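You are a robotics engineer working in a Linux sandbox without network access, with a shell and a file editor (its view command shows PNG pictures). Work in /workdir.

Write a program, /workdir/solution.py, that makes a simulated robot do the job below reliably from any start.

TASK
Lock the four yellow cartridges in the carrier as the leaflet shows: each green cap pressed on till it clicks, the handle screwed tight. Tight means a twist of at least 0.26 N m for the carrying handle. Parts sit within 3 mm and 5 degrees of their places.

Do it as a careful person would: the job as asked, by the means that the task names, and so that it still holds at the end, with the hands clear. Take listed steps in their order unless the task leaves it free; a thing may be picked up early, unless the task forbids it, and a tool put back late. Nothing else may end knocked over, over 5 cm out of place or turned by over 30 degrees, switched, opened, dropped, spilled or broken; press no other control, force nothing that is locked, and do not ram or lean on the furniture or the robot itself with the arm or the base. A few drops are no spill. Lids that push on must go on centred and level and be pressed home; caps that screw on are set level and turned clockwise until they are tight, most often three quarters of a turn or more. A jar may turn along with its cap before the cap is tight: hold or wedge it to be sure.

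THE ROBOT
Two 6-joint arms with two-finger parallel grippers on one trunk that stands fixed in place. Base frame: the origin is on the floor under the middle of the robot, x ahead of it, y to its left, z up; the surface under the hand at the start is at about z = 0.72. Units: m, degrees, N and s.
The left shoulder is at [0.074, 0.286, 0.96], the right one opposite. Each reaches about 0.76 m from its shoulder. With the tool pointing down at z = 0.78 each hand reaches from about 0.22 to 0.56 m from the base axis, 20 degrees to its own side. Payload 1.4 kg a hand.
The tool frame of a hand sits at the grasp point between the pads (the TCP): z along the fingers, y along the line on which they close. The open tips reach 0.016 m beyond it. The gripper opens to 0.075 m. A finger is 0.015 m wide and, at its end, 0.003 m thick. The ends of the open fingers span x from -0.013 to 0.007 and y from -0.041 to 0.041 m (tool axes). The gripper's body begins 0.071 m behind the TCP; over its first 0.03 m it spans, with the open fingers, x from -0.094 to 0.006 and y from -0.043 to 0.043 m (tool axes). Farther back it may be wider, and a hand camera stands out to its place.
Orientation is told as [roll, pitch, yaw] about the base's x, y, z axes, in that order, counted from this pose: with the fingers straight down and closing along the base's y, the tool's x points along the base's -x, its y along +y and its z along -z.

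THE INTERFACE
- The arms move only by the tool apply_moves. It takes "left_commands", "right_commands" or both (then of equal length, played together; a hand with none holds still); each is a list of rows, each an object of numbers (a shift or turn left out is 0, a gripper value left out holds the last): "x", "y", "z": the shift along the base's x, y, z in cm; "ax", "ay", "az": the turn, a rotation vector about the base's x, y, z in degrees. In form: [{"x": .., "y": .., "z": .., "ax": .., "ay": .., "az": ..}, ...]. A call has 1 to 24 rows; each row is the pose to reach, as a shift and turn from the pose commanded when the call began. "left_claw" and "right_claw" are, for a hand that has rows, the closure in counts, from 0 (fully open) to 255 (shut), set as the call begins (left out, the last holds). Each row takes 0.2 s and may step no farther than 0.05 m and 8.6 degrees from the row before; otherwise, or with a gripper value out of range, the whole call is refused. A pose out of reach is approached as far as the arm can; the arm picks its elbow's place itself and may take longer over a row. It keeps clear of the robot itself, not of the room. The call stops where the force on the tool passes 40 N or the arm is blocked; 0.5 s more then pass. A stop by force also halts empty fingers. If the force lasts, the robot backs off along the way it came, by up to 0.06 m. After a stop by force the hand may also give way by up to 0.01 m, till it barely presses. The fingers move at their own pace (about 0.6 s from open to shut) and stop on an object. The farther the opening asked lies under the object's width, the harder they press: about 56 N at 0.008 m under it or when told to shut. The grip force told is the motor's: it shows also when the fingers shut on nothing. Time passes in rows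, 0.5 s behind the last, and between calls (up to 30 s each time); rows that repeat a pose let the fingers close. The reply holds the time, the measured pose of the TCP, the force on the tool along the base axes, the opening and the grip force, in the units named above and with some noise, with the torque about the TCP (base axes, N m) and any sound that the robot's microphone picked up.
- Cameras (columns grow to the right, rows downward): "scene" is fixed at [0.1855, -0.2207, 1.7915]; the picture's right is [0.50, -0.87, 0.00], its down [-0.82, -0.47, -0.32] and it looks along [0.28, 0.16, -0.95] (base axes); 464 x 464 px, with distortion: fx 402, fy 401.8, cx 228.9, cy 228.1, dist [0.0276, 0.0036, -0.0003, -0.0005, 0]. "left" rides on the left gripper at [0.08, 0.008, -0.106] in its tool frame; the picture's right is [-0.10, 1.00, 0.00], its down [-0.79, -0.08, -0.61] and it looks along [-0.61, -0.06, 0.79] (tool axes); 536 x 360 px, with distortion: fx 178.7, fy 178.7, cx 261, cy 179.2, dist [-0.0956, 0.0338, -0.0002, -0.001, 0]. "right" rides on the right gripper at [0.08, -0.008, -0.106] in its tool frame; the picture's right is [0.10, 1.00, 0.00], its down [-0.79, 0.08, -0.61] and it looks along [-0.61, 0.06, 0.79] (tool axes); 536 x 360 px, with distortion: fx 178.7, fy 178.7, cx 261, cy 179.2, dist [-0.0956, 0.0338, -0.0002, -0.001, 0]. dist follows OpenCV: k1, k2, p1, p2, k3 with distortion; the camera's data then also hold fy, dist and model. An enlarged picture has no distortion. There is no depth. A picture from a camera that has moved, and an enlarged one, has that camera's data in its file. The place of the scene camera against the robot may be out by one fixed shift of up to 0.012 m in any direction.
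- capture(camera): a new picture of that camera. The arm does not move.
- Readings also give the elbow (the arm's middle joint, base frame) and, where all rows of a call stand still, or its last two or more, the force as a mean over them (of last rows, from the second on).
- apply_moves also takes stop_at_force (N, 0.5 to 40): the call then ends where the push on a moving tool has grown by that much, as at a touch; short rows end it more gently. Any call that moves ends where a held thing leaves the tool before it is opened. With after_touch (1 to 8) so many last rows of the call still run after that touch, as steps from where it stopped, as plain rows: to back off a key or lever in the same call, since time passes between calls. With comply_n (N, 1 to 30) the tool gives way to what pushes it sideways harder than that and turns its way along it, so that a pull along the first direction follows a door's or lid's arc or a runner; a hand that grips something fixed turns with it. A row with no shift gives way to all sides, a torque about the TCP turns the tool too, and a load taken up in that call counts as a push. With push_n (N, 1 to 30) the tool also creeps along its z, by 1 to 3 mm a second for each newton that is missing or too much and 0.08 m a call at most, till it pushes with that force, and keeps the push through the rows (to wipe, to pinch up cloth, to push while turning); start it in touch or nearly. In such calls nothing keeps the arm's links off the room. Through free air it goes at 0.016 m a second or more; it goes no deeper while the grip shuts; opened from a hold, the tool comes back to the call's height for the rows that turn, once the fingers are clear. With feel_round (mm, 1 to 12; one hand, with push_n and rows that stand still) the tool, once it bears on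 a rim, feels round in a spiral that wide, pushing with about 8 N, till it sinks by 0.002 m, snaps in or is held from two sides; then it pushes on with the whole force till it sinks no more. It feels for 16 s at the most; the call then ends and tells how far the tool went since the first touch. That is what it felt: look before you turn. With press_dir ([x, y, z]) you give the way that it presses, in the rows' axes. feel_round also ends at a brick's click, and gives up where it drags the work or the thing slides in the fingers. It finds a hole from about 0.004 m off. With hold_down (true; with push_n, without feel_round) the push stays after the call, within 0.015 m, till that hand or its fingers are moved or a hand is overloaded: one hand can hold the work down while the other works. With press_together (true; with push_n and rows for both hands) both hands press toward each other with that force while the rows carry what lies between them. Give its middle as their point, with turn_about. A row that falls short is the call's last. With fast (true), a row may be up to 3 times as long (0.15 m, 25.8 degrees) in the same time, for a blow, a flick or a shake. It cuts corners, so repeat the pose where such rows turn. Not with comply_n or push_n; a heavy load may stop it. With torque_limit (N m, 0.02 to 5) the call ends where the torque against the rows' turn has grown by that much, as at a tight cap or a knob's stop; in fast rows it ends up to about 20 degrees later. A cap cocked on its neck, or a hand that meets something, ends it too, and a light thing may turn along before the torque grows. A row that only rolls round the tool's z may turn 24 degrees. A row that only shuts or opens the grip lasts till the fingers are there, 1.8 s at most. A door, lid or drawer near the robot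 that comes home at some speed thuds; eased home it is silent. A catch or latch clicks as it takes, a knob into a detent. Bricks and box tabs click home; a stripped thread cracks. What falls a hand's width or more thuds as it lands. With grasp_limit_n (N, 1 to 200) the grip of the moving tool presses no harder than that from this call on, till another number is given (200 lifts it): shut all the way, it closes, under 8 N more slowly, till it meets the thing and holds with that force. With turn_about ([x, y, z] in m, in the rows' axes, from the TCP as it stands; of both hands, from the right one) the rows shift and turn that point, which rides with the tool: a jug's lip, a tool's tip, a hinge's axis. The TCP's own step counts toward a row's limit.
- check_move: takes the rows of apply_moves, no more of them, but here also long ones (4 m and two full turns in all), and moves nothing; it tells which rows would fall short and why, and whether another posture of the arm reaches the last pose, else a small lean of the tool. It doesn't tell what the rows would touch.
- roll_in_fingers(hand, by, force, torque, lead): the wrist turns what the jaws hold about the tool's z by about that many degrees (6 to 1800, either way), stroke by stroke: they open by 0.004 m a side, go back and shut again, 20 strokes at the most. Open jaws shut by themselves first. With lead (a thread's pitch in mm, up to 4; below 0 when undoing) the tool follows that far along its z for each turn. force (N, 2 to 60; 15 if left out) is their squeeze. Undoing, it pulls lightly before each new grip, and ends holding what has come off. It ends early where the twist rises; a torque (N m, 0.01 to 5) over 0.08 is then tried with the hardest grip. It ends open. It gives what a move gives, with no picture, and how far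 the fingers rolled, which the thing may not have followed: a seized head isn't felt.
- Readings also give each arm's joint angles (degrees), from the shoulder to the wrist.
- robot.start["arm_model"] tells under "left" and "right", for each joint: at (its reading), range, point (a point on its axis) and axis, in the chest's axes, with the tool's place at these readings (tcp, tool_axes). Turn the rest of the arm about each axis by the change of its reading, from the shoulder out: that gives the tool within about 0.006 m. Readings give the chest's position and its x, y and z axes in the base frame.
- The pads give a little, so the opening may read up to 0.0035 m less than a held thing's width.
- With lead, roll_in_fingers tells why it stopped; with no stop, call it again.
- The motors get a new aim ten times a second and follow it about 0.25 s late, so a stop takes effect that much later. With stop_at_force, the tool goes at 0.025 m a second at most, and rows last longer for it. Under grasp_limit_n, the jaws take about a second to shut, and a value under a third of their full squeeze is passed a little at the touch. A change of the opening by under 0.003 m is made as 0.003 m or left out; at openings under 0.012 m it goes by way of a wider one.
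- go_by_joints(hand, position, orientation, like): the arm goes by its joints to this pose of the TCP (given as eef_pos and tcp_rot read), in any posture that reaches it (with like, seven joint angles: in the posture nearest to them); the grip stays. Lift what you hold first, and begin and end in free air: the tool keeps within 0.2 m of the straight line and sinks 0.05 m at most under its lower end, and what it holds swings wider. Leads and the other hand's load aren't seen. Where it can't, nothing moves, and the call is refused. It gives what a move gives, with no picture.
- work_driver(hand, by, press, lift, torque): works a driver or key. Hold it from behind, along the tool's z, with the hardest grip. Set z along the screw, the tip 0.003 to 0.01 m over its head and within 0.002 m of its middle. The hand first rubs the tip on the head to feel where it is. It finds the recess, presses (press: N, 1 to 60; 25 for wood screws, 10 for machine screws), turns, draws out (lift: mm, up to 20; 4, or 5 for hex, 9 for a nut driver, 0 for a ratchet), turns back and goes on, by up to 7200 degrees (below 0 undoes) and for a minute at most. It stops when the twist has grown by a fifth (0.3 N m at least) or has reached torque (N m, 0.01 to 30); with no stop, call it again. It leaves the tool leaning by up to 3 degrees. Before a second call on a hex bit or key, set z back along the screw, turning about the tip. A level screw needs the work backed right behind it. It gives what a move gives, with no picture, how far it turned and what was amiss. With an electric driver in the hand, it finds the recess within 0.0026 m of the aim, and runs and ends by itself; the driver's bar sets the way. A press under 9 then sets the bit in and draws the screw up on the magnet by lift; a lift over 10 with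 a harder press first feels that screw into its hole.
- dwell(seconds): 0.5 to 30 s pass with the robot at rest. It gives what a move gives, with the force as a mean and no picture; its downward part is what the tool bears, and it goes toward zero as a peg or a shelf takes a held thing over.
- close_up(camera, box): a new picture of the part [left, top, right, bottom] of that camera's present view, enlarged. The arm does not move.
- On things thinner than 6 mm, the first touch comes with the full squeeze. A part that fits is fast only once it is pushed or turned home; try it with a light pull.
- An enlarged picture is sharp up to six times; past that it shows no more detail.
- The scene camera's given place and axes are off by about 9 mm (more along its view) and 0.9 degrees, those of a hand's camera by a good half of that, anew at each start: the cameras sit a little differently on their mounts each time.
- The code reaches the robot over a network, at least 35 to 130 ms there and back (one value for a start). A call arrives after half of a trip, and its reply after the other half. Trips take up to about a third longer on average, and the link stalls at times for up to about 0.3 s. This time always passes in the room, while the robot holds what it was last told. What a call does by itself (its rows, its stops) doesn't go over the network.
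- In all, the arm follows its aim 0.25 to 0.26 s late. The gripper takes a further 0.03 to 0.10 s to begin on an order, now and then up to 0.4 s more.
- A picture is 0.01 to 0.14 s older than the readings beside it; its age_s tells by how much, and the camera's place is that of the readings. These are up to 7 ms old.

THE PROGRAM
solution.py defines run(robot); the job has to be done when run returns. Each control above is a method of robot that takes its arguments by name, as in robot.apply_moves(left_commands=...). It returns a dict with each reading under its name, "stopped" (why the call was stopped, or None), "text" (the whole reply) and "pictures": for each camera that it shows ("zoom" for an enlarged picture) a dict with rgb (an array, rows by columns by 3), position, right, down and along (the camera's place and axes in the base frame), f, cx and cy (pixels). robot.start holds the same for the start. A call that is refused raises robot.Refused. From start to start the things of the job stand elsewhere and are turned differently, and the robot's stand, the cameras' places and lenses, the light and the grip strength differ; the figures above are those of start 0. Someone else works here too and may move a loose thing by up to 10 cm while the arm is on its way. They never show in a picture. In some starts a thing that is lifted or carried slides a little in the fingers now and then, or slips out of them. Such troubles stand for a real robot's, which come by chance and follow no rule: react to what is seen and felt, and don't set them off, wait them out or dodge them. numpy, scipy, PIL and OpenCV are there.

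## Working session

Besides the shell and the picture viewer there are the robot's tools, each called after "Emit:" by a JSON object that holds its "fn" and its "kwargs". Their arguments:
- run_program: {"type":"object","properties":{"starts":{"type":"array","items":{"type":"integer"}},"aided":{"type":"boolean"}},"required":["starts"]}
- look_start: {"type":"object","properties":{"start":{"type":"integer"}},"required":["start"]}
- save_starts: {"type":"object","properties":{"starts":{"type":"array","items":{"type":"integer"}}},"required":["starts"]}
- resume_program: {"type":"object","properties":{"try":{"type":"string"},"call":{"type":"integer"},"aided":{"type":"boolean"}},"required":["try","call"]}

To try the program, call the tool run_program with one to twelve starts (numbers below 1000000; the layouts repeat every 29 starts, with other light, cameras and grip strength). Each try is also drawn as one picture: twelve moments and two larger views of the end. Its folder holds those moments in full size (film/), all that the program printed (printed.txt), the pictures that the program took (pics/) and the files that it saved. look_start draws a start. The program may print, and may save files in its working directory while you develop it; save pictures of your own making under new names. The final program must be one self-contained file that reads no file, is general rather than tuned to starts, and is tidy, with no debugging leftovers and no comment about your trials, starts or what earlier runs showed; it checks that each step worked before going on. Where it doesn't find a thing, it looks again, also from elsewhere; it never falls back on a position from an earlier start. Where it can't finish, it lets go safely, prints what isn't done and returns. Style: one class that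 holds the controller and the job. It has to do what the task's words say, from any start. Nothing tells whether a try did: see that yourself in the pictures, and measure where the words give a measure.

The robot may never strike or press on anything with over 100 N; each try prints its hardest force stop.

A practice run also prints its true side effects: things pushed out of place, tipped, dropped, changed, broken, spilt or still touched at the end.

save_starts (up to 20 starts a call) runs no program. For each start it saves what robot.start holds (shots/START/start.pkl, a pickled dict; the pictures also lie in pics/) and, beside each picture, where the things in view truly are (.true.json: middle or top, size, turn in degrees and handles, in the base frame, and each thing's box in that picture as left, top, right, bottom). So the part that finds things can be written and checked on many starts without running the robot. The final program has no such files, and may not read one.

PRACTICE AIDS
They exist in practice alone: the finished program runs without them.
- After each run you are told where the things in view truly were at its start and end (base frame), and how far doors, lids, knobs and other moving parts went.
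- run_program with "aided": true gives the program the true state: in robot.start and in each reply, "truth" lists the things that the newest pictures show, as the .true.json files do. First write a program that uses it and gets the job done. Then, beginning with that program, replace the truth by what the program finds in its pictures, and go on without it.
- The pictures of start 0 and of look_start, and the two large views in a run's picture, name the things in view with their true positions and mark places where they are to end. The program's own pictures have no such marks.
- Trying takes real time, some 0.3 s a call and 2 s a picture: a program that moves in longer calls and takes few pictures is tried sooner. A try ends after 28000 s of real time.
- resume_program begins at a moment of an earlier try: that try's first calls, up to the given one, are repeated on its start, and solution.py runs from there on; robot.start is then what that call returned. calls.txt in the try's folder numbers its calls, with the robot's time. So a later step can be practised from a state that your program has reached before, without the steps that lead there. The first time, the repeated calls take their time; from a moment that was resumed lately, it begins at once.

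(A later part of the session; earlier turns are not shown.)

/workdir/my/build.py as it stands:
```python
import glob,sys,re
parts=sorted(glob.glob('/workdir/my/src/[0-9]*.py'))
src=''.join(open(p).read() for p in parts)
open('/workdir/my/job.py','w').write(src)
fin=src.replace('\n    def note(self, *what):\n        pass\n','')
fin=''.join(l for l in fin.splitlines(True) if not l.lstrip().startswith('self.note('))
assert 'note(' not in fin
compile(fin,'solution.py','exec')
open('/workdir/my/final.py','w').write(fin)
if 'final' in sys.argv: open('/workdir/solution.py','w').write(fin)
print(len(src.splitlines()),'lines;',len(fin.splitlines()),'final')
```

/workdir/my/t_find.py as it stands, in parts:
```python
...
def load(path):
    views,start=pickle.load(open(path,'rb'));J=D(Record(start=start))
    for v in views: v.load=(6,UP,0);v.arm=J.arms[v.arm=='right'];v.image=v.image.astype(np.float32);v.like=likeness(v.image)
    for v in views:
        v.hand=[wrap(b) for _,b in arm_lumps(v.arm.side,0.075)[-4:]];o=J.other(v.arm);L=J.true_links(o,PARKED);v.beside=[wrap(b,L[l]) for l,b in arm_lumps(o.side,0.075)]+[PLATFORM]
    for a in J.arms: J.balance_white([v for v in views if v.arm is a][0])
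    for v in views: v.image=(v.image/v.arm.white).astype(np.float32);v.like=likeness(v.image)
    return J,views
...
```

Emit:
{"fn": "run_program", "kwargs": {"starts": [102,95,96,97,99,103,131,106], "aided": true}}

```text
start 102: the program ran to its end; ended at 834 s after 568 calls; force stops 0; side effects: none; picture: runs/047_start102/film.png
truly, at the start (base frame, m): yellow gas cartridge middle [0.578, 0.16, 0.83], turned -23.0 degrees; yellow gas cartridge middle [0.617, 0.277, 0.83], turned -10.0 degrees; yellow gas cartridge middle [0.38, 0.174, 0.83], turned 19.0 degrees; yellow gas cartridge middle [0.458, 0.278, 0.83], turned -153.0 degrees; yoke plate middle [0.535, -0.315, 0.76], turned -90.0 degrees; carrying handle middle [0.346, -0.176, 0.748], turned 90.0 degrees; green stem cap middle [0.41, -0.2, 0.744], turned 81.0 degrees; green stem cap middle [0.62, -0.068, 0.744], turned 4.0 degrees; green stem cap middle [0.492, 0.149, 0.744], turned -145.0 degrees; green stem cap middle [0.697, 0.068, 0.729], turned 99.0 degrees; carrier base middle [0.505, 0.02, 0.843], turned -90.0 degrees; cartridge board middle [0.485, 0.02, 0.733], turned -90.0 degrees
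truly, at the end (base frame, m): yellow gas cartridge middle [0.546, 0.06, 0.838], turned -97.0 degrees; yellow gas cartridge middle [0.465, -0.021, 0.838], turned -3.0 degrees; yellow gas cartridge middle [0.546, -0.022, 0.838], turned 47.0 degrees; yellow gas cartridge middle [0.466, 0.059, 0.838], turned 172.0 degrees; yoke plate middle [0.506, 0.019, 0.928], turned -92.0 degrees; carrying handle middle [0.506, 0.019, 0.965], turned 116.0 degrees; green stem cap middle [0.465, -0.021, 0.933], turned 99.0 degrees; green stem cap middle [0.546, 0.06, 0.933], turned -53.0 degrees; green stem cap middle [0.466, 0.059, 0.933], turned -176.0 degrees; green stem cap middle [0.546, -0.022, 0.933], turned -139.0 degrees
Setback: the cap isn't where it was
Done: all parts fitted, handle tight.

start 95: the program ran to its end; ended at 739 s after 504 calls; force stops 0; side effects: none; picture: runs/047_start95/film.png
truly, at the start (base frame, m): yellow gas cartridge middle [0.39, 0.202, 0.83], turned 152.0 degrees; yellow gas cartridge middle [0.467, 0.336, 0.83], turned 179.0 degrees; yellow gas cartridge middle [0.207, 0.139, 0.83], turned 110.0 degrees; yellow gas cartridge middle [0.286, 0.362, 0.83], turned 122.0 degrees; yoke plate middle [0.385, -0.315, 0.76], turned -90.0 degrees; carrying handle middle [0.476, -0.166, 0.748], turned 178.0 degrees; green stem cap middle [0.27, -0.16, 0.744], turned 38.0 degrees; green stem cap middle [0.355, -0.205, 0.744], turned 145.0 degrees; green stem cap middle [0.396, -0.094, 0.744], turned -126.0 degrees; green stem cap middle [0.179, -0.263, 0.744], turned -92.0 degrees; carrier base middle [0.355, 0.02, 0.843], turned -90.0 degrees; cartridge board middle [0.335, 0.02, 0.733], turned -90.0 degrees; carrier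 leaflet middle [0.68, -0.171, 0.853], turned -81.0 degrees
truly, at the end (base frame, m): yellow gas cartridge middle [0.395, 0.06, 0.838], turned 74.0 degrees; yellow gas cartridge middle [0.316, -0.02, 0.838], turned 33.0 degrees; yellow gas cartridge middle [0.316, 0.06, 0.838], turned 100.0 degrees; yellow gas cartridge middle [0.396, -0.02, 0.838], turned 58.0 degrees; yoke plate middle [0.355, 0.02, 0.928], turned -1.0 degrees; carrying handle middle [0.356, 0.02, 0.965], turned 110.0 degrees; green stem cap middle [0.316, 0.06, 0.933], turned 72.0 degrees; green stem cap middle [0.316, -0.02, 0.933], turned 169.0 degrees; green stem cap middle [0.396, -0.02, 0.933], turned -114.0 degrees; green stem cap middle [0.395, 0.06, 0.933], turned 52.0 degrees; carrier base middle [0.356, 0.02, 0.843], turned -90.0 degrees; cartridge board middle [0.335, 0.02, 0.733], turned -90.0 degrees
Done: all parts fitted, handle tight.

start 96: the program ran to its end; ended at 718 s after 538 calls; force stops 0; side effects: none; picture: runs/047_start96/film.png
truly, at the start (base frame, m): yellow gas cartridge middle [0.353, 0.374, 0.83], turned 13.0 degrees; yellow gas cartridge middle [0.459, 0.445, 0.83], turned 100.0 degrees; yellow gas cartridge middle [0.5, 0.242, 0.83], turned -143.0 degrees; yellow gas cartridge middle [0.273, 0.087, 0.83], turned 93.0 degrees; yoke plate middle [0.435, -0.315, 0.76], turned -90.0 degrees; carrying handle middle [0.512, 0.152, 0.748], turned 37.0 degrees; green stem cap middle [0.46, -0.097, 0.744], turned 129.0 degrees; green stem cap middle [0.336, -0.193, 0.744], turned -170.0 degrees; green stem cap middle [0.533, 0.079, 0.744], turned -3.0 degrees; green stem cap middle [0.504, -0.169, 0.744], turned -112.0 degrees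; carrier base middle [0.405, 0.02, 0.843], turned -90.0 degrees; cartridge board middle [0.385, 0.02, 0.733], turned -90.0 degrees
truly, at the end (base frame, m): yellow gas cartridge middle [0.365, 0.06, 0.838], turned -24.0 degrees; yellow gas cartridge middle [0.366, -0.02, 0.838], turned 84.0 degrees; yellow gas cartridge middle [0.445, 0.059, 0.838], turned 132.0 degrees; yellow gas cartridge middle [0.446, -0.021, 0.838], turned 129.0 degrees; yoke plate middle [0.405, 0.02, 0.928], turned -91.0 degrees; carrying handle middle [0.405, 0.02, 0.965], turned 24.0 degrees; green stem cap middle [0.446, -0.021, 0.933], turned 56.0 degrees; green stem cap middle [0.365, 0.06, 0.933], turned -142.0 degrees; green stem cap middle [0.445, 0.059, 0.933], turned 33.0 degrees; green stem cap middle [0.366, -0.02, 0.933], turned -88.0 degrees; carrier base middle [0.405, 0.02, 0.843], turned -90.0 degrees
Done: all parts fitted, handle tight.

start 97: the program ran to its end; ended at 744 s after 544 calls; force stops 0; side effects: none; picture: runs/047_start97/film.png
truly, at the start (base frame, m): yellow gas cartridge middle [0.504, 0.116, 0.83], turned -110.0 degrees; yellow gas cartridge middle [0.543, 0.268, 0.83], turned 83.0 degrees; yellow gas cartridge middle [0.262, -0.109, 0.83], turned -86.0 degrees; yellow gas cartridge middle [0.382, 0.206, 0.83], turned -60.0 degrees; yoke plate middle [0.435, -0.415, 0.76], turned -90.0 degrees; carrying handle middle [0.478, -0.203, 0.748], turned 12.0 degrees; green stem cap middle [0.522, -0.103, 0.744], turned -114.0 degrees; green stem cap middle [0.242, -0.258, 0.744], turned -101.0 degrees; green stem cap middle [0.285, -0.236, 0.744], turned -100.0 degrees; green stem cap middle [0.405, -0.292, 0.744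], turned -138.0 degrees; carrier base middle [0.405, -0.08, 0.843], turned -90.0 degrees; cartridge board middle [0.385, -0.08, 0.733], turned -90.0 degrees; carrier leaflet middle [0.681, -0.33, 0.853], turned -90.0 degrees
truly, at the end (base frame, m): yellow gas cartridge middle [0.365, -0.04, 0.838], turned -120.0 degrees; yellow gas cartridge middle [0.364, -0.121, 0.838], turned 161.0 degrees; yellow gas cartridge middle [0.445, -0.04, 0.838], turned -82.0 degrees; yellow gas cartridge middle [0.445, -0.121, 0.838], turned -31.0 degrees; yoke plate middle [0.405, -0.08, 0.928], turned -90.0 degrees; carrying handle middle [0.405, -0.08, 0.965], turned 79.0 degrees; green stem cap middle [0.365, -0.04, 0.933], turned -3.0 degrees; green stem cap middle [0.445, -0.04, 0.933], turned -158.0 degrees; green stem cap middle [0.445, -0.121, 0.933], turned -128.0 degrees; green stem cap middle [0.364, -0.121, 0.933], turned -108.0 degrees; carrier base middle [0.405, -0.08, 0.843], turned -90.0 degrees; cartridge board middle [0.385, -0.08, 0.733], turned -90.0 degrees
Done: all parts fitted, handle tight.

start 99: the program ran to its end; ended at 727 s after 543 calls; force stops 0; side effects: none; picture: runs/047_start99/film.png
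truly, at the start (base frame, m): yellow gas cartridge middle [0.275, 0.126, 0.83], turned -149.0 degrees; yellow gas cartridge middle [0.436, 0.385, 0.83], turned 70.0 degrees; yellow gas cartridge middle [0.26, -0.03, 0.83], turned 25.0 degrees; yellow gas cartridge middle [0.408, 0.143, 0.83], turned 20.0 degrees; yoke plate middle [0.435, -0.365, 0.76], turned -90.0 degrees; carrying handle middle [0.379, -0.188, 0.748], turned 31.0 degrees; green stem cap middle [0.498, -0.25, 0.744], turned -135.0 degrees; green stem cap middle [0.297, -0.15, 0.744], turned -52.0 degrees; green stem cap middle [0.492, -0.149, 0.744], turned 60.0 degrees; green stem cap middle [0.545, -0.355, 0.744], turned 8.0 degrees; carrier base middle [0.405, -0.03, 0.843], turned -90.0 degrees; cartridge board middle [0.385, -0.03, 0.733], turned -90.0 degrees
truly, at the end (base frame, m): yellow gas cartridge middle [0.366, -0.07, 0.838], turned 180.0 degrees; yellow gas cartridge middle [0.445, 0.01, 0.838], turned -40.0 degrees; yellow gas cartridge middle [0.445, -0.071, 0.838], turned -45.0 degrees; yellow gas cartridge middle [0.366, 0.009, 0.838], turned -5.0 degrees; yoke plate middle [0.406, -0.03, 0.928], turned -90.0 degrees; carrying handle middle [0.405, -0.03, 0.965], turned 126.0 degrees; green stem cap middle [0.445, -0.071, 0.933], turned -155.0 degrees; green stem cap middle [0.366, 0.009, 0.933], turned -37.0 degrees; green stem cap middle [0.366, -0.07, 0.933], turned 73.0 degrees; green stem cap middle [0.445, 0.01, 0.933], turned 53.0 degrees; carrier base middle [0.405, -0.03, 0.843], turned -90.0 degrees; cartridge board middle [0.385, -0.03, 0.733], turned -90.0 degrees
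Done: all parts fitted, handle tight.

start 103: the program ran to its end; ended at 731 s after 522 calls; force stops 0; side effects: none; picture: runs/047_start103/film.png
truly, at the start (base frame, m): yellow gas cartridge middle [0.529, 0.266, 0.83], turned -120.0 degrees; yellow gas cartridge middle [0.526, 0.397, 0.83], turned -25.0 degrees; yellow gas cartridge middle [0.336, 0.174, 0.83], turned 95.0 degrees; yellow gas cartridge middle [0.334, 0.341, 0.83], turned -119.0 degrees; yoke plate middle [0.485, -0.315, 0.76], turned -90.0 degrees; carrying handle middle [0.519, -0.19, 0.748], turned -121.0 degrees; green stem cap middle [0.318, 0.069, 0.744], turned 52.0 degrees; green stem cap middle [0.279, -0.15, 0.744], turned 49.0 degrees; green stem cap middle [0.596, 0.07, 0.744], turned -131.0 degrees; green stem cap middle [0.574, -0.165, 0.744], turned -173.0 degrees; carrier base middle [0.455, 0.02, 0.843], turned -90.0 degrees; cartridge board middle [0.435, 0.02, 0.733], turned -90.0 degrees
truly, at the end (base frame, m): yellow gas cartridge middle [0.416, -0.02, 0.838], turned -115.0 degrees; yellow gas cartridge middle [0.415, 0.06, 0.838], turned -59.0 degrees; yellow gas cartridge middle [0.495, -0.021, 0.838], turned 126.0 degrees; yellow gas cartridge middle [0.495, 0.06, 0.838], turned -108.0 degrees; yoke plate middle [0.456, 0.02, 0.928], turned -90.0 degrees; carrying handle middle [0.455, 0.02, 0.965], turned -27.0 degrees; green stem cap middle [0.495, 0.06, 0.933], turned 91.0 degrees; green stem cap middle [0.415, 0.06, 0.933], turned 80.0 degrees; green stem cap middle [0.495, -0.021, 0.933], turned -100.0 degrees; green stem cap middle [0.416, -0.02, 0.933], turned -148.0 degrees
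Done: all parts fitted, handle tight.

start 131: the program ran to its end; ended at 876 s after 605 calls; force stops 0; side effects: none; picture: runs/047_start131/film.png
truly, at the start (base frame, m): yellow gas cartridge middle [0.578, 0.16, 0.83], turned -23.0 degrees; yellow gas cartridge middle [0.617, 0.277, 0.83], turned -10.0 degrees; yellow gas cartridge middle [0.38, 0.174, 0.83], turned 19.0 degrees; yellow gas cartridge middle [0.458, 0.278, 0.83], turned -153.0 degrees; yoke plate middle [0.535, -0.315, 0.76], turned -90.0 degrees; carrying handle middle [0.346, -0.176, 0.748], turned 90.0 degrees; green stem cap middle [0.41, -0.2, 0.744], turned 81.0 degrees; green stem cap middle [0.62, -0.068, 0.744], turned 4.0 degrees; green stem cap middle [0.492, 0.149, 0.744], turned -145.0 degrees; green stem cap middle [0.697, 0.068, 0.729], turned 99.0 degrees; carrier base middle [0.505, 0.02, 0.843], turned -90.0 degrees; cartridge board middle [0.485, 0.02, 0.733], turned -90.0 degrees
truly, at the end (base frame, m): yellow gas cartridge middle [0.466, -0.016, 0.838], turned -2.0 degrees; yellow gas cartridge middle [0.471, 0.064, 0.838], turned -42.0 degrees; yellow gas cartridge middle [0.547, -0.019, 0.838], turned 42.0 degrees; yellow gas cartridge middle [0.55, 0.059, 0.838], turned 125.0 degrees; yoke plate middle [0.508, 0.022, 0.928], turned -93.0 degrees; carrying handle middle [0.509, 0.022, 0.965], turned 111.0 degrees; green stem cap middle [0.547, -0.019, 0.933], turned 92.0 degrees; green stem cap middle [0.466, -0.016, 0.933], turned 14.0 degrees; green stem cap middle [0.471, 0.064, 0.933], turned -174.0 degrees; green stem cap middle [0.55, 0.059, 0.933], turned -136.0 degrees
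Setback: the cap isn't where it was
Done: all parts fitted, handle tight.

start 106: the program ran to its end; ended at 801 s after 590 calls; force stops 0; side effects: none; picture: runs/047_start106/film.png
truly, at the start (base frame, m): yellow gas cartridge middle [0.582, 0.108, 0.83], turned -94.0 degrees; yellow gas cartridge middle [0.738, 0.234, 0.753], turned -92.0 degrees; yellow gas cartridge middle [0.412, 0.273, 0.83], turned -4.0 degrees; yellow gas cartridge middle [0.418, 0.372, 0.83], turned -135.0 degrees; yoke plate middle [0.485, -0.365, 0.76], turned -90.0 degrees; carrying handle middle [0.285, -0.197, 0.748], turned -89.0 degrees; green stem cap middle [0.321, -0.104, 0.744], turned -10.0 degrees; green stem cap middle [0.442, -0.247, 0.744], turned 39.0 degrees; green stem cap middle [0.517, 0.111, 0.744], turned 105.0 degrees; green stem cap middle [0.41, -0.178, 0.744], turned 127.0 degrees; carrier base middle [0.455, -0.03, 0.843], turned -90.0 degrees; cartridge board middle [0.435, -0.03, 0.733], turned -90.0 degrees
truly, at the end (base frame, m): yellow gas cartridge middle [0.495, 0.01, 0.838], turned -167.0 degrees; yellow gas cartridge middle [0.415, -0.069, 0.838], turned -71.0 degrees; yellow gas cartridge middle [0.496, -0.069, 0.838], turned 23.0 degrees; yellow gas cartridge middle [0.416, 0.011, 0.838], turned -174.0 degrees; yoke plate middle [0.456, -0.029, 0.928], turned -88.0 degrees; carrying handle middle [0.456, -0.03, 0.965], turned 37.0 degrees; green stem cap middle [0.495, 0.01, 0.933], turned 16.0 degrees; green stem cap middle [0.415, -0.069, 0.933], turned 63.0 degrees; green stem cap middle [0.416, 0.011, 0.933], turned 85.0 degrees; green stem cap middle [0.496, -0.069, 0.933], turned 145.0 degrees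; carrier base middle [0.456, -0.03, 0.843], turned -90.0 degrees
Done: all parts fitted, handle tight.
```

```bash
cd /workdir/my; python3 build.py final; cd ../runs; grep -H -E "leant|!!" 047_*/log.txt | grep -v -E "heard|torque grew" | cut -c1-210; grep -H WAY 047_*/log.txt | cut -c1-100; python3 - <<'EOF'
import pickle,glob
for d in sorted(glob.glob('047_*')):
    L=pickle.load(open(d+'/log.pkl','rb'))
    print(d,[(i+1,o['heard'][:14]) for i,(n,k,o) in enumerate(L) if o.get('heard')])
EOF
```

```text
2125 lines; 2102 final
047_start131/log.txt:  #357 t510 WAY gap -0.4 turn 0.0 shift 2.0
047_start102 [(266, 'snap'), (302, 'snap'), (337, 'snap'), (403, 'snap')]
047_start103 [(245, 'snap'), (285, 'snap'), (315, 'snap'), (355, 'snap')]
047_start106 [(297, 'snap'), (327, 'snap'), (361, 'snap'), (397, 'snap')]
047_start131 [(251, 'snap'), (303, 'snap'), (337, 'snap'), (423, 'snap')]
047_start95 [(244, 'snap'), (277, 'snap'), (315, 'snap'), (348, 'snap')]
047_start96 [(252, 'snap'), (288, 'snap'), (323, 'snap'), (354, 'snap')]
047_start97 [(282, 'snap'), (315, 'snap'), (349, 'snap'), (378, 'snap')]
047_start99 [(265, 'snap'), (299, 'snap'), (335, 'snap'), (370, 'snap')]
```

Emit:
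{"fn": "run_program", "kwargs": {"starts": [20,21,22,23,24,25,26,27,28,307]}}

```text
start 20: the program ran to its end; ended at 878 s after 633 calls; force stops 1, the hardest at 40 N; side effects: none; picture: runs/048_start20/film.png
truly, at the start (base frame, m): yellow gas cartridge middle [0.373, 0.176, 0.83], turned -172.0 degrees; yellow gas cartridge middle [0.395, 0.439, 0.83], turned 176.0 degrees; yellow gas cartridge middle [0.409, 0.261, 0.768], turned 74.0 degrees; yellow gas cartridge middle [0.273, 0.32, 0.769], turned 129.0 degrees; yoke plate middle [0.384, -0.315, 0.76], turned -90.0 degrees; carrying handle middle [0.484, 0.05, 0.748], turned -9.0 degrees; green stem cap middle [0.187, -0.018, 0.744], turned 112.0 degrees; green stem cap middle [0.367, -0.141, 0.744], turned 38.0 degrees; green stem cap middle [0.215, 0.115, 0.744], turned 59.0 degrees; green stem cap middle [0.283, -0.124, 0.744], turned 155.0 degrees; carrier base middle [0.355, 0.02, 0.843], turned -90.0 degrees; cartridge board middle [0.335, 0.02, 0.733], turned -90.0 degrees
truly, at the end (base frame, m): yellow gas cartridge middle [0.394, -0.021, 0.838], turned 163.0 degrees; yellow gas cartridge middle [0.396, 0.06, 0.839], turned 56.0 degrees; yellow gas cartridge middle [0.316, 0.059, 0.838], turned -50.0 degrees; yellow gas cartridge middle [0.316, -0.021, 0.838], turned 124.0 degrees; yoke plate middle [0.356, 0.02, 0.928], turned 0.0 degrees; carrying handle middle [0.356, 0.02, 0.965], turned 62.0 degrees; green stem cap middle [0.394, -0.021, 0.933], turned 67.0 degrees; green stem cap middle [0.316, -0.021, 0.933], turned 54.0 degrees; green stem cap middle [0.396, 0.06, 0.933], turned 100.0 degrees; green stem cap middle [0.316, 0.059, 0.933], turned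 176.0 degrees; carrier base middle [0.356, 0.02, 0.843], turned -91.0 degrees; carrier leaflet middle [0.641, -0.249, 0.853], turned -91.0 degrees; cartridge board middle [0.335, 0.02, 0.733], turned -90.0 degrees
Done: all parts fitted, handle tight.

start 21: the program ran to its end; ended at 829 s after 591 calls; force stops 0; side effects: none; picture: runs/048_start21/film.png
truly, at the start (base frame, m): yellow gas cartridge middle [0.435, 0.408, 0.83], turned -45.0 degrees; yellow gas cartridge middle [0.308, 0.425, 0.83], turned 167.0 degrees; yellow gas cartridge middle [0.286, 0.171, 0.83], turned 55.0 degrees; yellow gas cartridge middle [0.208, 0.318, 0.83], turned 108.0 degrees; yoke plate middle [0.382, -0.314, 0.76], turned -90.0 degrees; carrying handle middle [0.483, 0.013, 0.748], turned -79.0 degrees; green stem cap middle [0.187, 0.13, 0.744], turned 109.0 degrees; green stem cap middle [0.219, -0.121, 0.744], turned -35.0 degrees; green stem cap middle [0.249, -0.17, 0.744], turned -170.0 degrees; green stem cap middle [0.373, -0.093, 0.744], turned -97.0 degrees; carrier base middle [0.355, 0.02, 0.843], turned -90.0 degrees; cartridge board middle [0.335, 0.02, 0.733], turned -90.0 degrees
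truly, at the end (base frame, m): yellow gas cartridge middle [0.395, 0.06, 0.838], turned -173.0 degrees; yellow gas cartridge middle [0.315, 0.06, 0.838], turned 116.0 degrees; yellow gas cartridge middle [0.395, -0.02, 0.838], turned 40.0 degrees; yellow gas cartridge middle [0.315, -0.021, 0.838], turned -21.0 degrees; yoke plate middle [0.355, 0.02, 0.928], turned 0.0 degrees; carrying handle middle [0.356, 0.02, 0.965], turned -175.0 degrees; green stem cap middle [0.395, -0.02, 0.933], turned -71.0 degrees; green stem cap middle [0.395, 0.06, 0.933], turned 47.0 degrees; green stem cap middle [0.315, 0.06, 0.933], turned -141.0 degrees; green stem cap middle [0.315, -0.021, 0.933], turned -138.0 degrees; carrier base middle [0.356, 0.02, 0.843], turned -90.0 degrees; cartridge board middle [0.335, 0.02, 0.733], turned -90.0 degrees
Setback: the cap isn't where it was
Done: all parts fitted, handle tight.

start 22: the program ran to its end; ended at 692 s after 527 calls; force stops 0; side effects: none; picture: runs/048_start22/film.png
truly, at the start (base frame, m): yellow gas cartridge middle [0.593, 0.232, 0.83], turned 132.0 degrees; yellow gas cartridge middle [0.503, 0.368, 0.83], turned -122.0 degrees; yellow gas cartridge middle [0.377, 0.267, 0.83], turned 144.0 degrees; yellow gas cartridge middle [0.395, 0.367, 0.83], turned -170.0 degrees; yoke plate middle [0.485, -0.315, 0.76], turned -90.0 degrees; carrying handle middle [0.31, -0.032, 0.748], turned 103.0 degrees; green stem cap middle [0.29, -0.17, 0.744], turned 123.0 degrees; green stem cap middle [0.464, -0.132, 0.744], turned -69.0 degrees; green stem cap middle [0.586, 0.109, 0.744], turned 66.0 degrees; green stem cap middle [0.278, -0.269, 0.744], turned 165.0 degrees; carrier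 base middle [0.455, 0.02, 0.843], turned -90.0 degrees; cartridge board middle [0.435, 0.02, 0.733], turned -90.0 degrees
truly, at the end (base frame, m): yellow gas cartridge middle [0.494, -0.02, 0.838], turned 97.0 degrees; yellow gas cartridge middle [0.416, -0.02, 0.838], turned -128.0 degrees; yellow gas cartridge middle [0.496, 0.06, 0.838], turned 178.0 degrees; yellow gas cartridge middle [0.416, 0.06, 0.838], turned 149.0 degrees; yoke plate middle [0.455, 0.02, 0.928], turned -90.0 degrees; carrying handle middle [0.455, 0.02, 0.965], turned 24.0 degrees; green stem cap middle [0.416, 0.06, 0.933], turned 164.0 degrees; green stem cap middle [0.494, -0.02, 0.933], turned -49.0 degrees; green stem cap middle [0.416, -0.02, 0.933], turned 67.0 degrees; green stem cap middle [0.496, 0.06, 0.933], turned -143.0 degrees
Done: all parts fitted, handle tight.

start 23: the program ran to its end; ended at 752 s after 555 calls; force stops 0; side effects: none; picture: runs/048_start23/film.png
truly, at the start (base frame, m): yellow gas cartridge middle [0.601, 0.261, 0.83], turned 58.0 degrees; yellow gas cartridge middle [0.399, 0.355, 0.83], turned -90.0 degrees; yellow gas cartridge middle [0.461, 0.166, 0.83], turned -27.0 degrees; yellow gas cartridge middle [0.346, 0.149, 0.83], turned -94.0 degrees; yoke plate middle [0.535, -0.315, 0.76], turned -90.0 degrees; carrying handle middle [0.336, -0.081, 0.748], turned -101.0 degrees; green stem cap middle [0.355, 0.045, 0.744], turned 22.0 degrees; green stem cap middle [0.344, -0.185, 0.744], turned -10.0 degrees; green stem cap middle [0.491, -0.144, 0.744], turned 28.0 degrees; green stem cap middle [0.432, -0.094, 0.744], turned 119.0 degrees; carrier base middle [0.505, 0.02, 0.843], turned -90.0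 degrees; cartridge board middle [0.485, 0.02, 0.733], turned -90.0 degrees
truly, at the end (base frame, m): yellow gas cartridge middle [0.544, 0.06, 0.838], turned -32.0 degrees; yellow gas cartridge middle [0.465, 0.061, 0.838], turned -125.0 degrees; yellow gas cartridge middle [0.464, -0.021, 0.838], turned -32.0 degrees; yellow gas cartridge middle [0.545, -0.021, 0.838], turned -65.0 degrees; yoke plate middle [0.505, 0.019, 0.928], turned -90.0 degrees; carrying handle middle [0.505, 0.02, 0.965], turned 29.0 degrees; green stem cap middle [0.465, 0.061, 0.933], turned 46.0 degrees; green stem cap middle [0.464, -0.021, 0.933], turned 11.0 degrees; green stem cap middle [0.545, -0.021, 0.933], turned 39.0 degrees; green stem cap middle [0.544, 0.06, 0.933], turned 134.0 degrees
Done: all parts fitted, handle tight.

start 24: the program ran to its end; ended at 758 s after 570 calls; force stops 0; side effects: none; picture: runs/048_start24/film.png
truly, at the start (base frame, m): yellow gas cartridge middle [0.576, 0.104, 0.83], turned 92.0 degrees; yellow gas cartridge middle [0.576, 0.321, 0.83], turned -168.0 degrees; yellow gas cartridge middle [0.422, 0.166, 0.83], turned -20.0 degrees; yellow gas cartridge middle [0.317, 0.247, 0.83], turned 63.0 degrees; yoke plate middle [0.485, -0.415, 0.76], turned -90.0 degrees; carrying handle middle [0.577, -0.031, 0.748], turned -98.0 degrees; green stem cap middle [0.323, 0.048, 0.744], turned 92.0 degrees; green stem cap middle [0.281, -0.329, 0.744], turned 140.0 degrees; green stem cap middle [0.317, -0.094, 0.744], turned 107.0 degrees; green stem cap middle [0.545, -0.295, 0.744], turned 152.0 degrees; carrier base middle [0.455, -0.08, 0.843], turned -90.0 degrees; cartridge board middle [0.435, -0.08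, 0.733], turned -90.0 degrees; carrier leaflet middle [0.738, -0.238, 0.853], turned -93.0 degrees
truly, at the end (base frame, m): yellow gas cartridge middle [0.416, -0.12, 0.838], turned 124.0 degrees; yellow gas cartridge middle [0.495, -0.04, 0.838], turned 103.0 degrees; yellow gas cartridge middle [0.495, -0.12, 0.838], turned 20.0 degrees; yellow gas cartridge middle [0.416, -0.039, 0.838], turned 44.0 degrees; yoke plate middle [0.455, -0.079, 0.928], turned -90.0 degrees; carrying handle middle [0.455, -0.08, 0.965], turned 38.0 degrees; green stem cap middle [0.416, -0.12, 0.933], turned 50.0 degrees; green stem cap middle [0.495, -0.12, 0.933], turned -137.0 degrees; green stem cap middle [0.495, -0.04, 0.933], turned 91.0 degrees; green stem cap middle [0.416, -0.039, 0.933], turned -176.0 degrees; carrier base middle [0.455, -0.08, 0.843], turned -90.0 degrees; cartridge board middle [0.435, -0.08, 0.733], turned -90.0 degrees
Done: all parts fitted, handle tight.

start 25: the program ran to its end; ended at 1059 s after 588 calls; force stops 0; side effects: none; picture: runs/048_start25/film.png
truly, at the start (base frame, m): yellow gas cartridge middle [0.448, 0.212, 0.83], turned 158.0 degrees; yellow gas cartridge middle [0.486, 0.439, 0.83], turned 101.0 degrees; yellow gas cartridge middle [0.269, 0.179, 0.83], turned 118.0 degrees; yellow gas cartridge middle [0.305, 0.307, 0.83], turned 128.0 degrees; yoke plate middle [0.435, -0.315, 0.76], turned -90.0 degrees; carrying handle middle [0.564, 0.022, 0.739], turned 90.0 degrees; green stem cap middle [0.532, -0.093, 0.744], turned 171.0 degrees; green stem cap middle [0.235, -0.06, 0.744], turned 117.0 degrees; green stem cap middle [0.24, -0.263, 0.744], turned -81.0 degrees; green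 stem cap middle [0.485, -0.149, 0.744], turned 75.0 degrees; carrier base middle [0.405, 0.02, 0.843], turned -90.0 degrees; cartridge board middle [0.385, 0.02, 0.733], turned -90.0 degrees
truly, at the end (base frame, m): yellow gas cartridge middle [0.445, 0.06, 0.839], turned 58.0 degrees; yellow gas cartridge middle [0.365, 0.06, 0.838], turned 56.0 degrees; yellow gas cartridge middle [0.445, -0.021, 0.838], turned 147.0 degrees; yellow gas cartridge middle [0.365, -0.02, 0.838], turned 137.0 degrees; yoke plate middle [0.405, 0.019, 0.928], turned -90.0 degrees; carrying handle middle [0.564, 0.022, 0.739], turned 90.0 degrees; green stem cap middle [0.445, -0.021, 0.933], turned 159.0 degrees; green stem cap middle [0.365, 0.06, 0.933], turned 153.0 degrees; green stem cap middle [0.445, 0.06, 0.933], turned -27.0 degrees; green stem cap middle [0.365, -0.02, 0.933], turned 96.0 degrees; carrier base middle [0.405, 0.02, 0.843], turned -90.0 degrees
Setback: no handle can be seen and grasped
Setback: no handle can be seen and grasped
Setback: no handle can be seen and grasped
Setback: no handle can be seen and grasped
Setback: no handle can be seen and grasped
Setback: no handle can be seen and grasped
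Setback: no handle can be seen and grasped
Setback: no handle can be seen and grasped
Setback: no handle can be seen and grasped
Setback: no handle can be seen and grasped
Setback: no handle can be seen and grasped
Setback: no handle can be seen and grasped
Setback: no handle can be seen and grasped
Setback: no handle can be seen and grasped
Setback: no handle can be seen and grasped
Not done: 1 x handle not fitted, handle not tight

start 26: the program ran to its end; ended at 779 s after 593 calls; force stops 0; side effects: none; picture: runs/048_start26/film.png
truly, at the start (base frame, m): yellow gas cartridge middle [0.506, 0.113, 0.83], turned -173.0 degrees; yellow gas cartridge middle [0.52, 0.291, 0.83], turned -81.0 degrees; yellow gas cartridge middle [0.412, 0.195, 0.83], turned -129.0 degrees; yellow gas cartridge middle [0.336, 0.122, 0.769], turned -115.0 degrees; yoke plate middle [0.435, -0.365, 0.76], turned -90.0 degrees; carrying handle middle [0.36, -0.217, 0.748], turned -90.0 degrees; green stem cap middle [0.314, -0.246, 0.744], turned -159.0 degrees; green stem cap middle [0.269, -0.073, 0.744], turned 69.0 degrees; green stem cap middle [0.518, 0.042, 0.744], turned -178.0 degrees; green stem cap middle [0.511, -0.25, 0.744], turned -135.0 degrees; carrier base middle [0.405, -0.033, 0.843], turned -89.0 degrees; cartridge board middle [0.385, -0.03, 0.733], turned -90.0 degrees; carrier leaflet middle [0.742, -0.272, 0.853], turned -108.0 degrees
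truly, at the end (base frame, m): yellow gas cartridge middle [0.444, 0.008, 0.838], turned 91.0 degrees; yellow gas cartridge middle [0.365, 0.007, 0.838], turned -105.0 degrees; yellow gas cartridge middle [0.447, -0.072, 0.838], turned -83.0 degrees; yellow gas cartridge middle [0.366, -0.073, 0.838], turned -40.0 degrees; yoke plate middle [0.406, -0.033, 0.928], turned -88.0 degrees; carrying handle middle [0.406, -0.032, 0.965], turned 127.0 degrees; green stem cap middle [0.366, -0.073, 0.933], turned -153.0 degrees; green stem cap middle [0.365, 0.007, 0.933], turned 109.0 degrees; green stem cap middle [0.444, 0.008, 0.933], turned -176.0 degrees; green stem cap middle [0.447, -0.072, 0.933], turned -138.0 degrees; carrier base middle [0.406, -0.032, 0.843], turned -89.0 degrees; cartridge board middle [0.385, -0.03, 0.733], turned -90.0 degrees
Done: all parts fitted, handle tight.

start 27: the program ran to its end; ended at 737 s after 516 calls; force stops 0; side effects: none; picture: runs/048_start27/film.png
truly, at the start (base frame, m): yellow gas cartridge middle [0.485, 0.094, 0.83], turned -35.0 degrees; yellow gas cartridge middle [0.497, 0.283, 0.83], turned 84.0 degrees; yellow gas cartridge middle [0.267, 0.081, 0.83], turned -142.0 degrees; yellow gas cartridge middle [0.29, 0.211, 0.83], turned -105.0 degrees; yoke plate middle [0.435, -0.415, 0.76], turned -90.0 degrees; carrying handle middle [0.5, -0.274, 0.748], turned 88.0 degrees; green stem cap middle [0.289, -0.178, 0.744], turned 117.0 degrees; green stem cap middle [0.332, -0.233, 0.744], turned -58.0 degrees; green stem cap middle [0.407, -0.223, 0.744], turned 47.0 degrees; green stem cap middle [0.23, -0.237, 0.744], turned 71.0 degrees; carrier base middle [0.405, -0.08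, 0.843], turned -90.0 degrees; cartridge board middle [0.385, -0.08, 0.733], turned -90.0 degrees
truly, at the end (base frame, m): yellow gas cartridge middle [0.444, -0.121, 0.838], turned 21.0 degrees; yellow gas cartridge middle [0.366, -0.04, 0.838], turned 52.0 degrees; yellow gas cartridge middle [0.445, -0.04, 0.838], turned -156.0 degrees; yellow gas cartridge middle [0.365, -0.12, 0.838], turned -133.0 degrees; yoke plate middle [0.405, -0.08, 0.928], turned -90.0 degrees; carrying handle middle [0.405, -0.08, 0.965], turned 24.0 degrees; green stem cap middle [0.445, -0.04, 0.933], turned 137.0 degrees; green stem cap middle [0.366, -0.04, 0.933], turned -29.0 degrees; green stem cap middle [0.365, -0.12, 0.933], turned 61.0 degrees; green stem cap middle [0.444, -0.121, 0.933], turned 5.0 degrees; carrier base middle [0.405, -0.08, 0.843], turned -90.0 degrees; cartridge board middle [0.385, -0.08, 0.733], turned -90.0 degrees
Done: all parts fitted, handle tight.

start 28: the program ran to its end; ended at 805 s after 590 calls; force stops 0; side effects: none; picture: runs/048_start28/film.png
truly, at the start (base frame, m): yellow gas cartridge middle [0.557, 0.219, 0.83], turned 0.0 degrees; yellow gas cartridge middle [0.647, 0.172, 0.83], turned 179.0 degrees; yellow gas cartridge middle [0.39, 0.217, 0.83], turned -114.0 degrees; yellow gas cartridge middle [0.513, 0.373, 0.83], turned 47.0 degrees; yoke plate middle [0.535, -0.315, 0.76], turned -90.0 degrees; carrying handle middle [0.375, 0.119, 0.748], turned -172.0 degrees; green stem cap middle [0.325, -0.197, 0.744], turned -101.0 degrees; green stem cap middle [0.538, -0.156, 0.744], turned -104.0 degrees; green stem cap middle [0.33, -0.092, 0.744], turned 145.0 degrees; green stem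 cap middle [0.622, 0.061, 0.744], turned -9.0 degrees; carrier base middle [0.505, 0.02, 0.843], turned -90.0 degrees; cartridge board middle [0.485, 0.02, 0.733], turned -90.0 degrees
truly, at the end (base frame, m): yellow gas cartridge middle [0.545, 0.059, 0.838], turned -68.0 degrees; yellow gas cartridge middle [0.466, -0.022, 0.838], turned -165.0 degrees; yellow gas cartridge middle [0.546, -0.021, 0.838], turned -81.0 degrees; yellow gas cartridge middle [0.465, 0.058, 0.838], turned 13.0 degrees; yoke plate middle [0.505, 0.018, 0.928], turned -89.0 degrees; carrying handle middle [0.505, 0.018, 0.965], turned 106.0 degrees; green stem cap middle [0.545, 0.059, 0.933], turned -43.0 degrees; green stem cap middle [0.546, -0.021, 0.933], turned -89.0 degrees; green stem cap middle [0.466, -0.022, 0.933], turned 142.0 degrees; green stem cap middle [0.465, 0.058, 0.933], turned 19.0 degrees
Done: all parts fitted, handle tight.

start 307: the program ran to its end; ended at 727 s after 525 calls; force stops 0; side effects: none; picture: runs/048_start307/film.png
truly, at the start (base frame, m): yellow gas cartridge middle [0.267, -0.005, 0.83], turned -100.0 degrees; yellow gas cartridge middle [0.479, 0.206, 0.83], turned 33.0 degrees; yellow gas cartridge middle [0.29, 0.127, 0.83], turned -55.0 degrees; yellow gas cartridge middle [0.37, 0.323, 0.83], turned 62.0 degrees; yoke plate middle [0.435, -0.365, 0.76], turned -90.0 degrees; carrying handle middle [0.534, -0.156, 0.748], turned -74.0 degrees; green stem cap middle [0.242, -0.231, 0.744], turned -172.0 degrees; green stem cap middle [0.413, -0.197, 0.744], turned 84.0 degrees; green stem cap middle [0.385, -0.152, 0.744], turned -136.0 degrees; green stem cap middle [0.498, -0.227, 0.744],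 turned -148.0 degrees; carrier base middle [0.405, -0.03, 0.843], turned -90.0 degrees; cartridge board middle [0.385, -0.03, 0.733], turned -90.0 degrees; carrier leaflet middle [0.722, -0.229, 0.853], turned -81.0 degrees
truly, at the end (base frame, m): yellow gas cartridge middle [0.446, -0.07, 0.838], turned -71.0 degrees; yellow gas cartridge middle [0.446, 0.009, 0.838], turned -57.0 degrees; yellow gas cartridge middle [0.365, 0.009, 0.838], turned -46.0 degrees; yellow gas cartridge middle [0.365, -0.071, 0.838], turned 62.0 degrees; yoke plate middle [0.405, -0.032, 0.928], turned -90.0 degrees; carrying handle middle [0.405, -0.031, 0.965], turned 51.0 degrees; green stem cap middle [0.446, 0.009, 0.933], turned -97.0 degrees; green stem cap middle [0.365, 0.009, 0.933], turned 116.0 degrees; green stem cap middle [0.446, -0.07, 0.933], turned 159.0 degrees; green stem cap middle [0.365, -0.071, 0.933], turned -123.0 degrees; carrier base middle [0.405, -0.031, 0.843], turned -90.0 degrees; cartridge board middle [0.385, -0.03, 0.733], turned -90.0 degrees
Done: all parts fitted, handle tight.
```

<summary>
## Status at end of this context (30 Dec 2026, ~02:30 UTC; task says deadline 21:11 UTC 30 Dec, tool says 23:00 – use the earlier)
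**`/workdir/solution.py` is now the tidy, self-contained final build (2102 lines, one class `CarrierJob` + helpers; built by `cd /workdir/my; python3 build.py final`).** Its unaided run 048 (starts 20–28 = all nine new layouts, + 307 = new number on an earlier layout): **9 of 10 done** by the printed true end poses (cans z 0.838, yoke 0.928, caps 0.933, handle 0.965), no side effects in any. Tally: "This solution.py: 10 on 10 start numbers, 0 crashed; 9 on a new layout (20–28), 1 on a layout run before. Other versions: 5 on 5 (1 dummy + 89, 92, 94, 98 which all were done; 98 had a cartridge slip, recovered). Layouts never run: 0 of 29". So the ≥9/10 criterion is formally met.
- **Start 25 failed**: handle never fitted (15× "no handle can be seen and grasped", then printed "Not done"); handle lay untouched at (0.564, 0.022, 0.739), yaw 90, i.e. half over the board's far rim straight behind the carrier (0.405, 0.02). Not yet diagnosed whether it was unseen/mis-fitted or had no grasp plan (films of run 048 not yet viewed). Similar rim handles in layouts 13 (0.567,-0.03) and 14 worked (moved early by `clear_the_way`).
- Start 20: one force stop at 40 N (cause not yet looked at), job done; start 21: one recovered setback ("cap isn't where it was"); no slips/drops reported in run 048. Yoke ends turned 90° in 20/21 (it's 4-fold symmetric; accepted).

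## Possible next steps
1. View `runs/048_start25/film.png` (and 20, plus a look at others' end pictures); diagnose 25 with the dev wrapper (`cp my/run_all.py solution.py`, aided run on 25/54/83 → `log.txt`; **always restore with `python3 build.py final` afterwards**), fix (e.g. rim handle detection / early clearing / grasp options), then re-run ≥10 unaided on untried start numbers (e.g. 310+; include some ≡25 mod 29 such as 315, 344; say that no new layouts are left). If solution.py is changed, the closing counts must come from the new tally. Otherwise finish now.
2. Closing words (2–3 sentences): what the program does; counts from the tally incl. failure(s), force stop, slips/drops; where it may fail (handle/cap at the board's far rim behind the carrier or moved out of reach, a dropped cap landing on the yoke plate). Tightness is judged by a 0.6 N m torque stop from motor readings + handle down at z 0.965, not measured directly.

```bash
cd /workdir; ls runs | tail -15; cat runs/048_start25/printed.txt | head -40; ls runs/048_start25 runs/048_start25/pics | head -80
```

```text
047_start131
047_start95
047_start96
047_start97
047_start99
048_start20
048_start21
048_start22
048_start23
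048_start24
048_start25
048_start26
048_start27
048_start28
048_start307
Setback: no handle can be seen and grasped
Setback: no handle can be seen and grasped
Setback: no handle can be seen and grasped
Setback: no handle can be seen and grasped
Setback: no handle can be seen and grasped
Setback: no handle can be seen and grasped
Setback: no handle can be seen and grasped
Setback: no handle can be seen and grasped
Setback: no handle can be seen and grasped
Setback: no handle can be seen and grasped
Setback: no handle can be seen and grasped
Setback: no handle can be seen and grasped
Setback: no handle can be seen and grasped
Setback: no handle can be seen and grasped
Setback: no handle can be seen and grasped
Not done: 1 x handle not fitted, handle not tight
runs/048_start25:
calls.txt
film
film.png
pics
printed.txt
solution.py

runs/048_start25/pics:
000_left.json
000_left.png
000_right.json
000_right.png
000_scene.json
000_scene.png
001_left.json
001_left.png
003_right.json
003_right.png
008_left.json
008_left.png
010_left.json
010_left.png
013_left.json
013_left.png
015_left.json
015_left.png
018_left.json
018_left.png
022_right.json
022_right.png
024_right.json
024_right.png
027_right.json
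027_right.png
029_right.json
029_right.png
032_right.json
032_right.png
036_left.json
036_left.png
037_zoom.json
037_zoom.png
041_right.json
041_right.png
042_zoom.json
042_zoom.png
045_right.json
045_right.png
046_zoom.json
046_zoom.png
049_right.json
049_right.png
050_zoom.json
050_zoom.png
056_right.json
056_right.png
057_zoom.json
057_zoom.png
060_right.json
060_right.png
061_zoom.json
061_zoom.png
062_left.json
062_left.png
063_zoom.json
063_zoom.png
083_right.json
083_right.png
084_zoom.json
084_zoom.png
085_left.json
085_left.png
086_zoom.json
086_zoom.png
090_left.json
090_left.png
091_zoom.json
091_zoom.png
094_left.json
```

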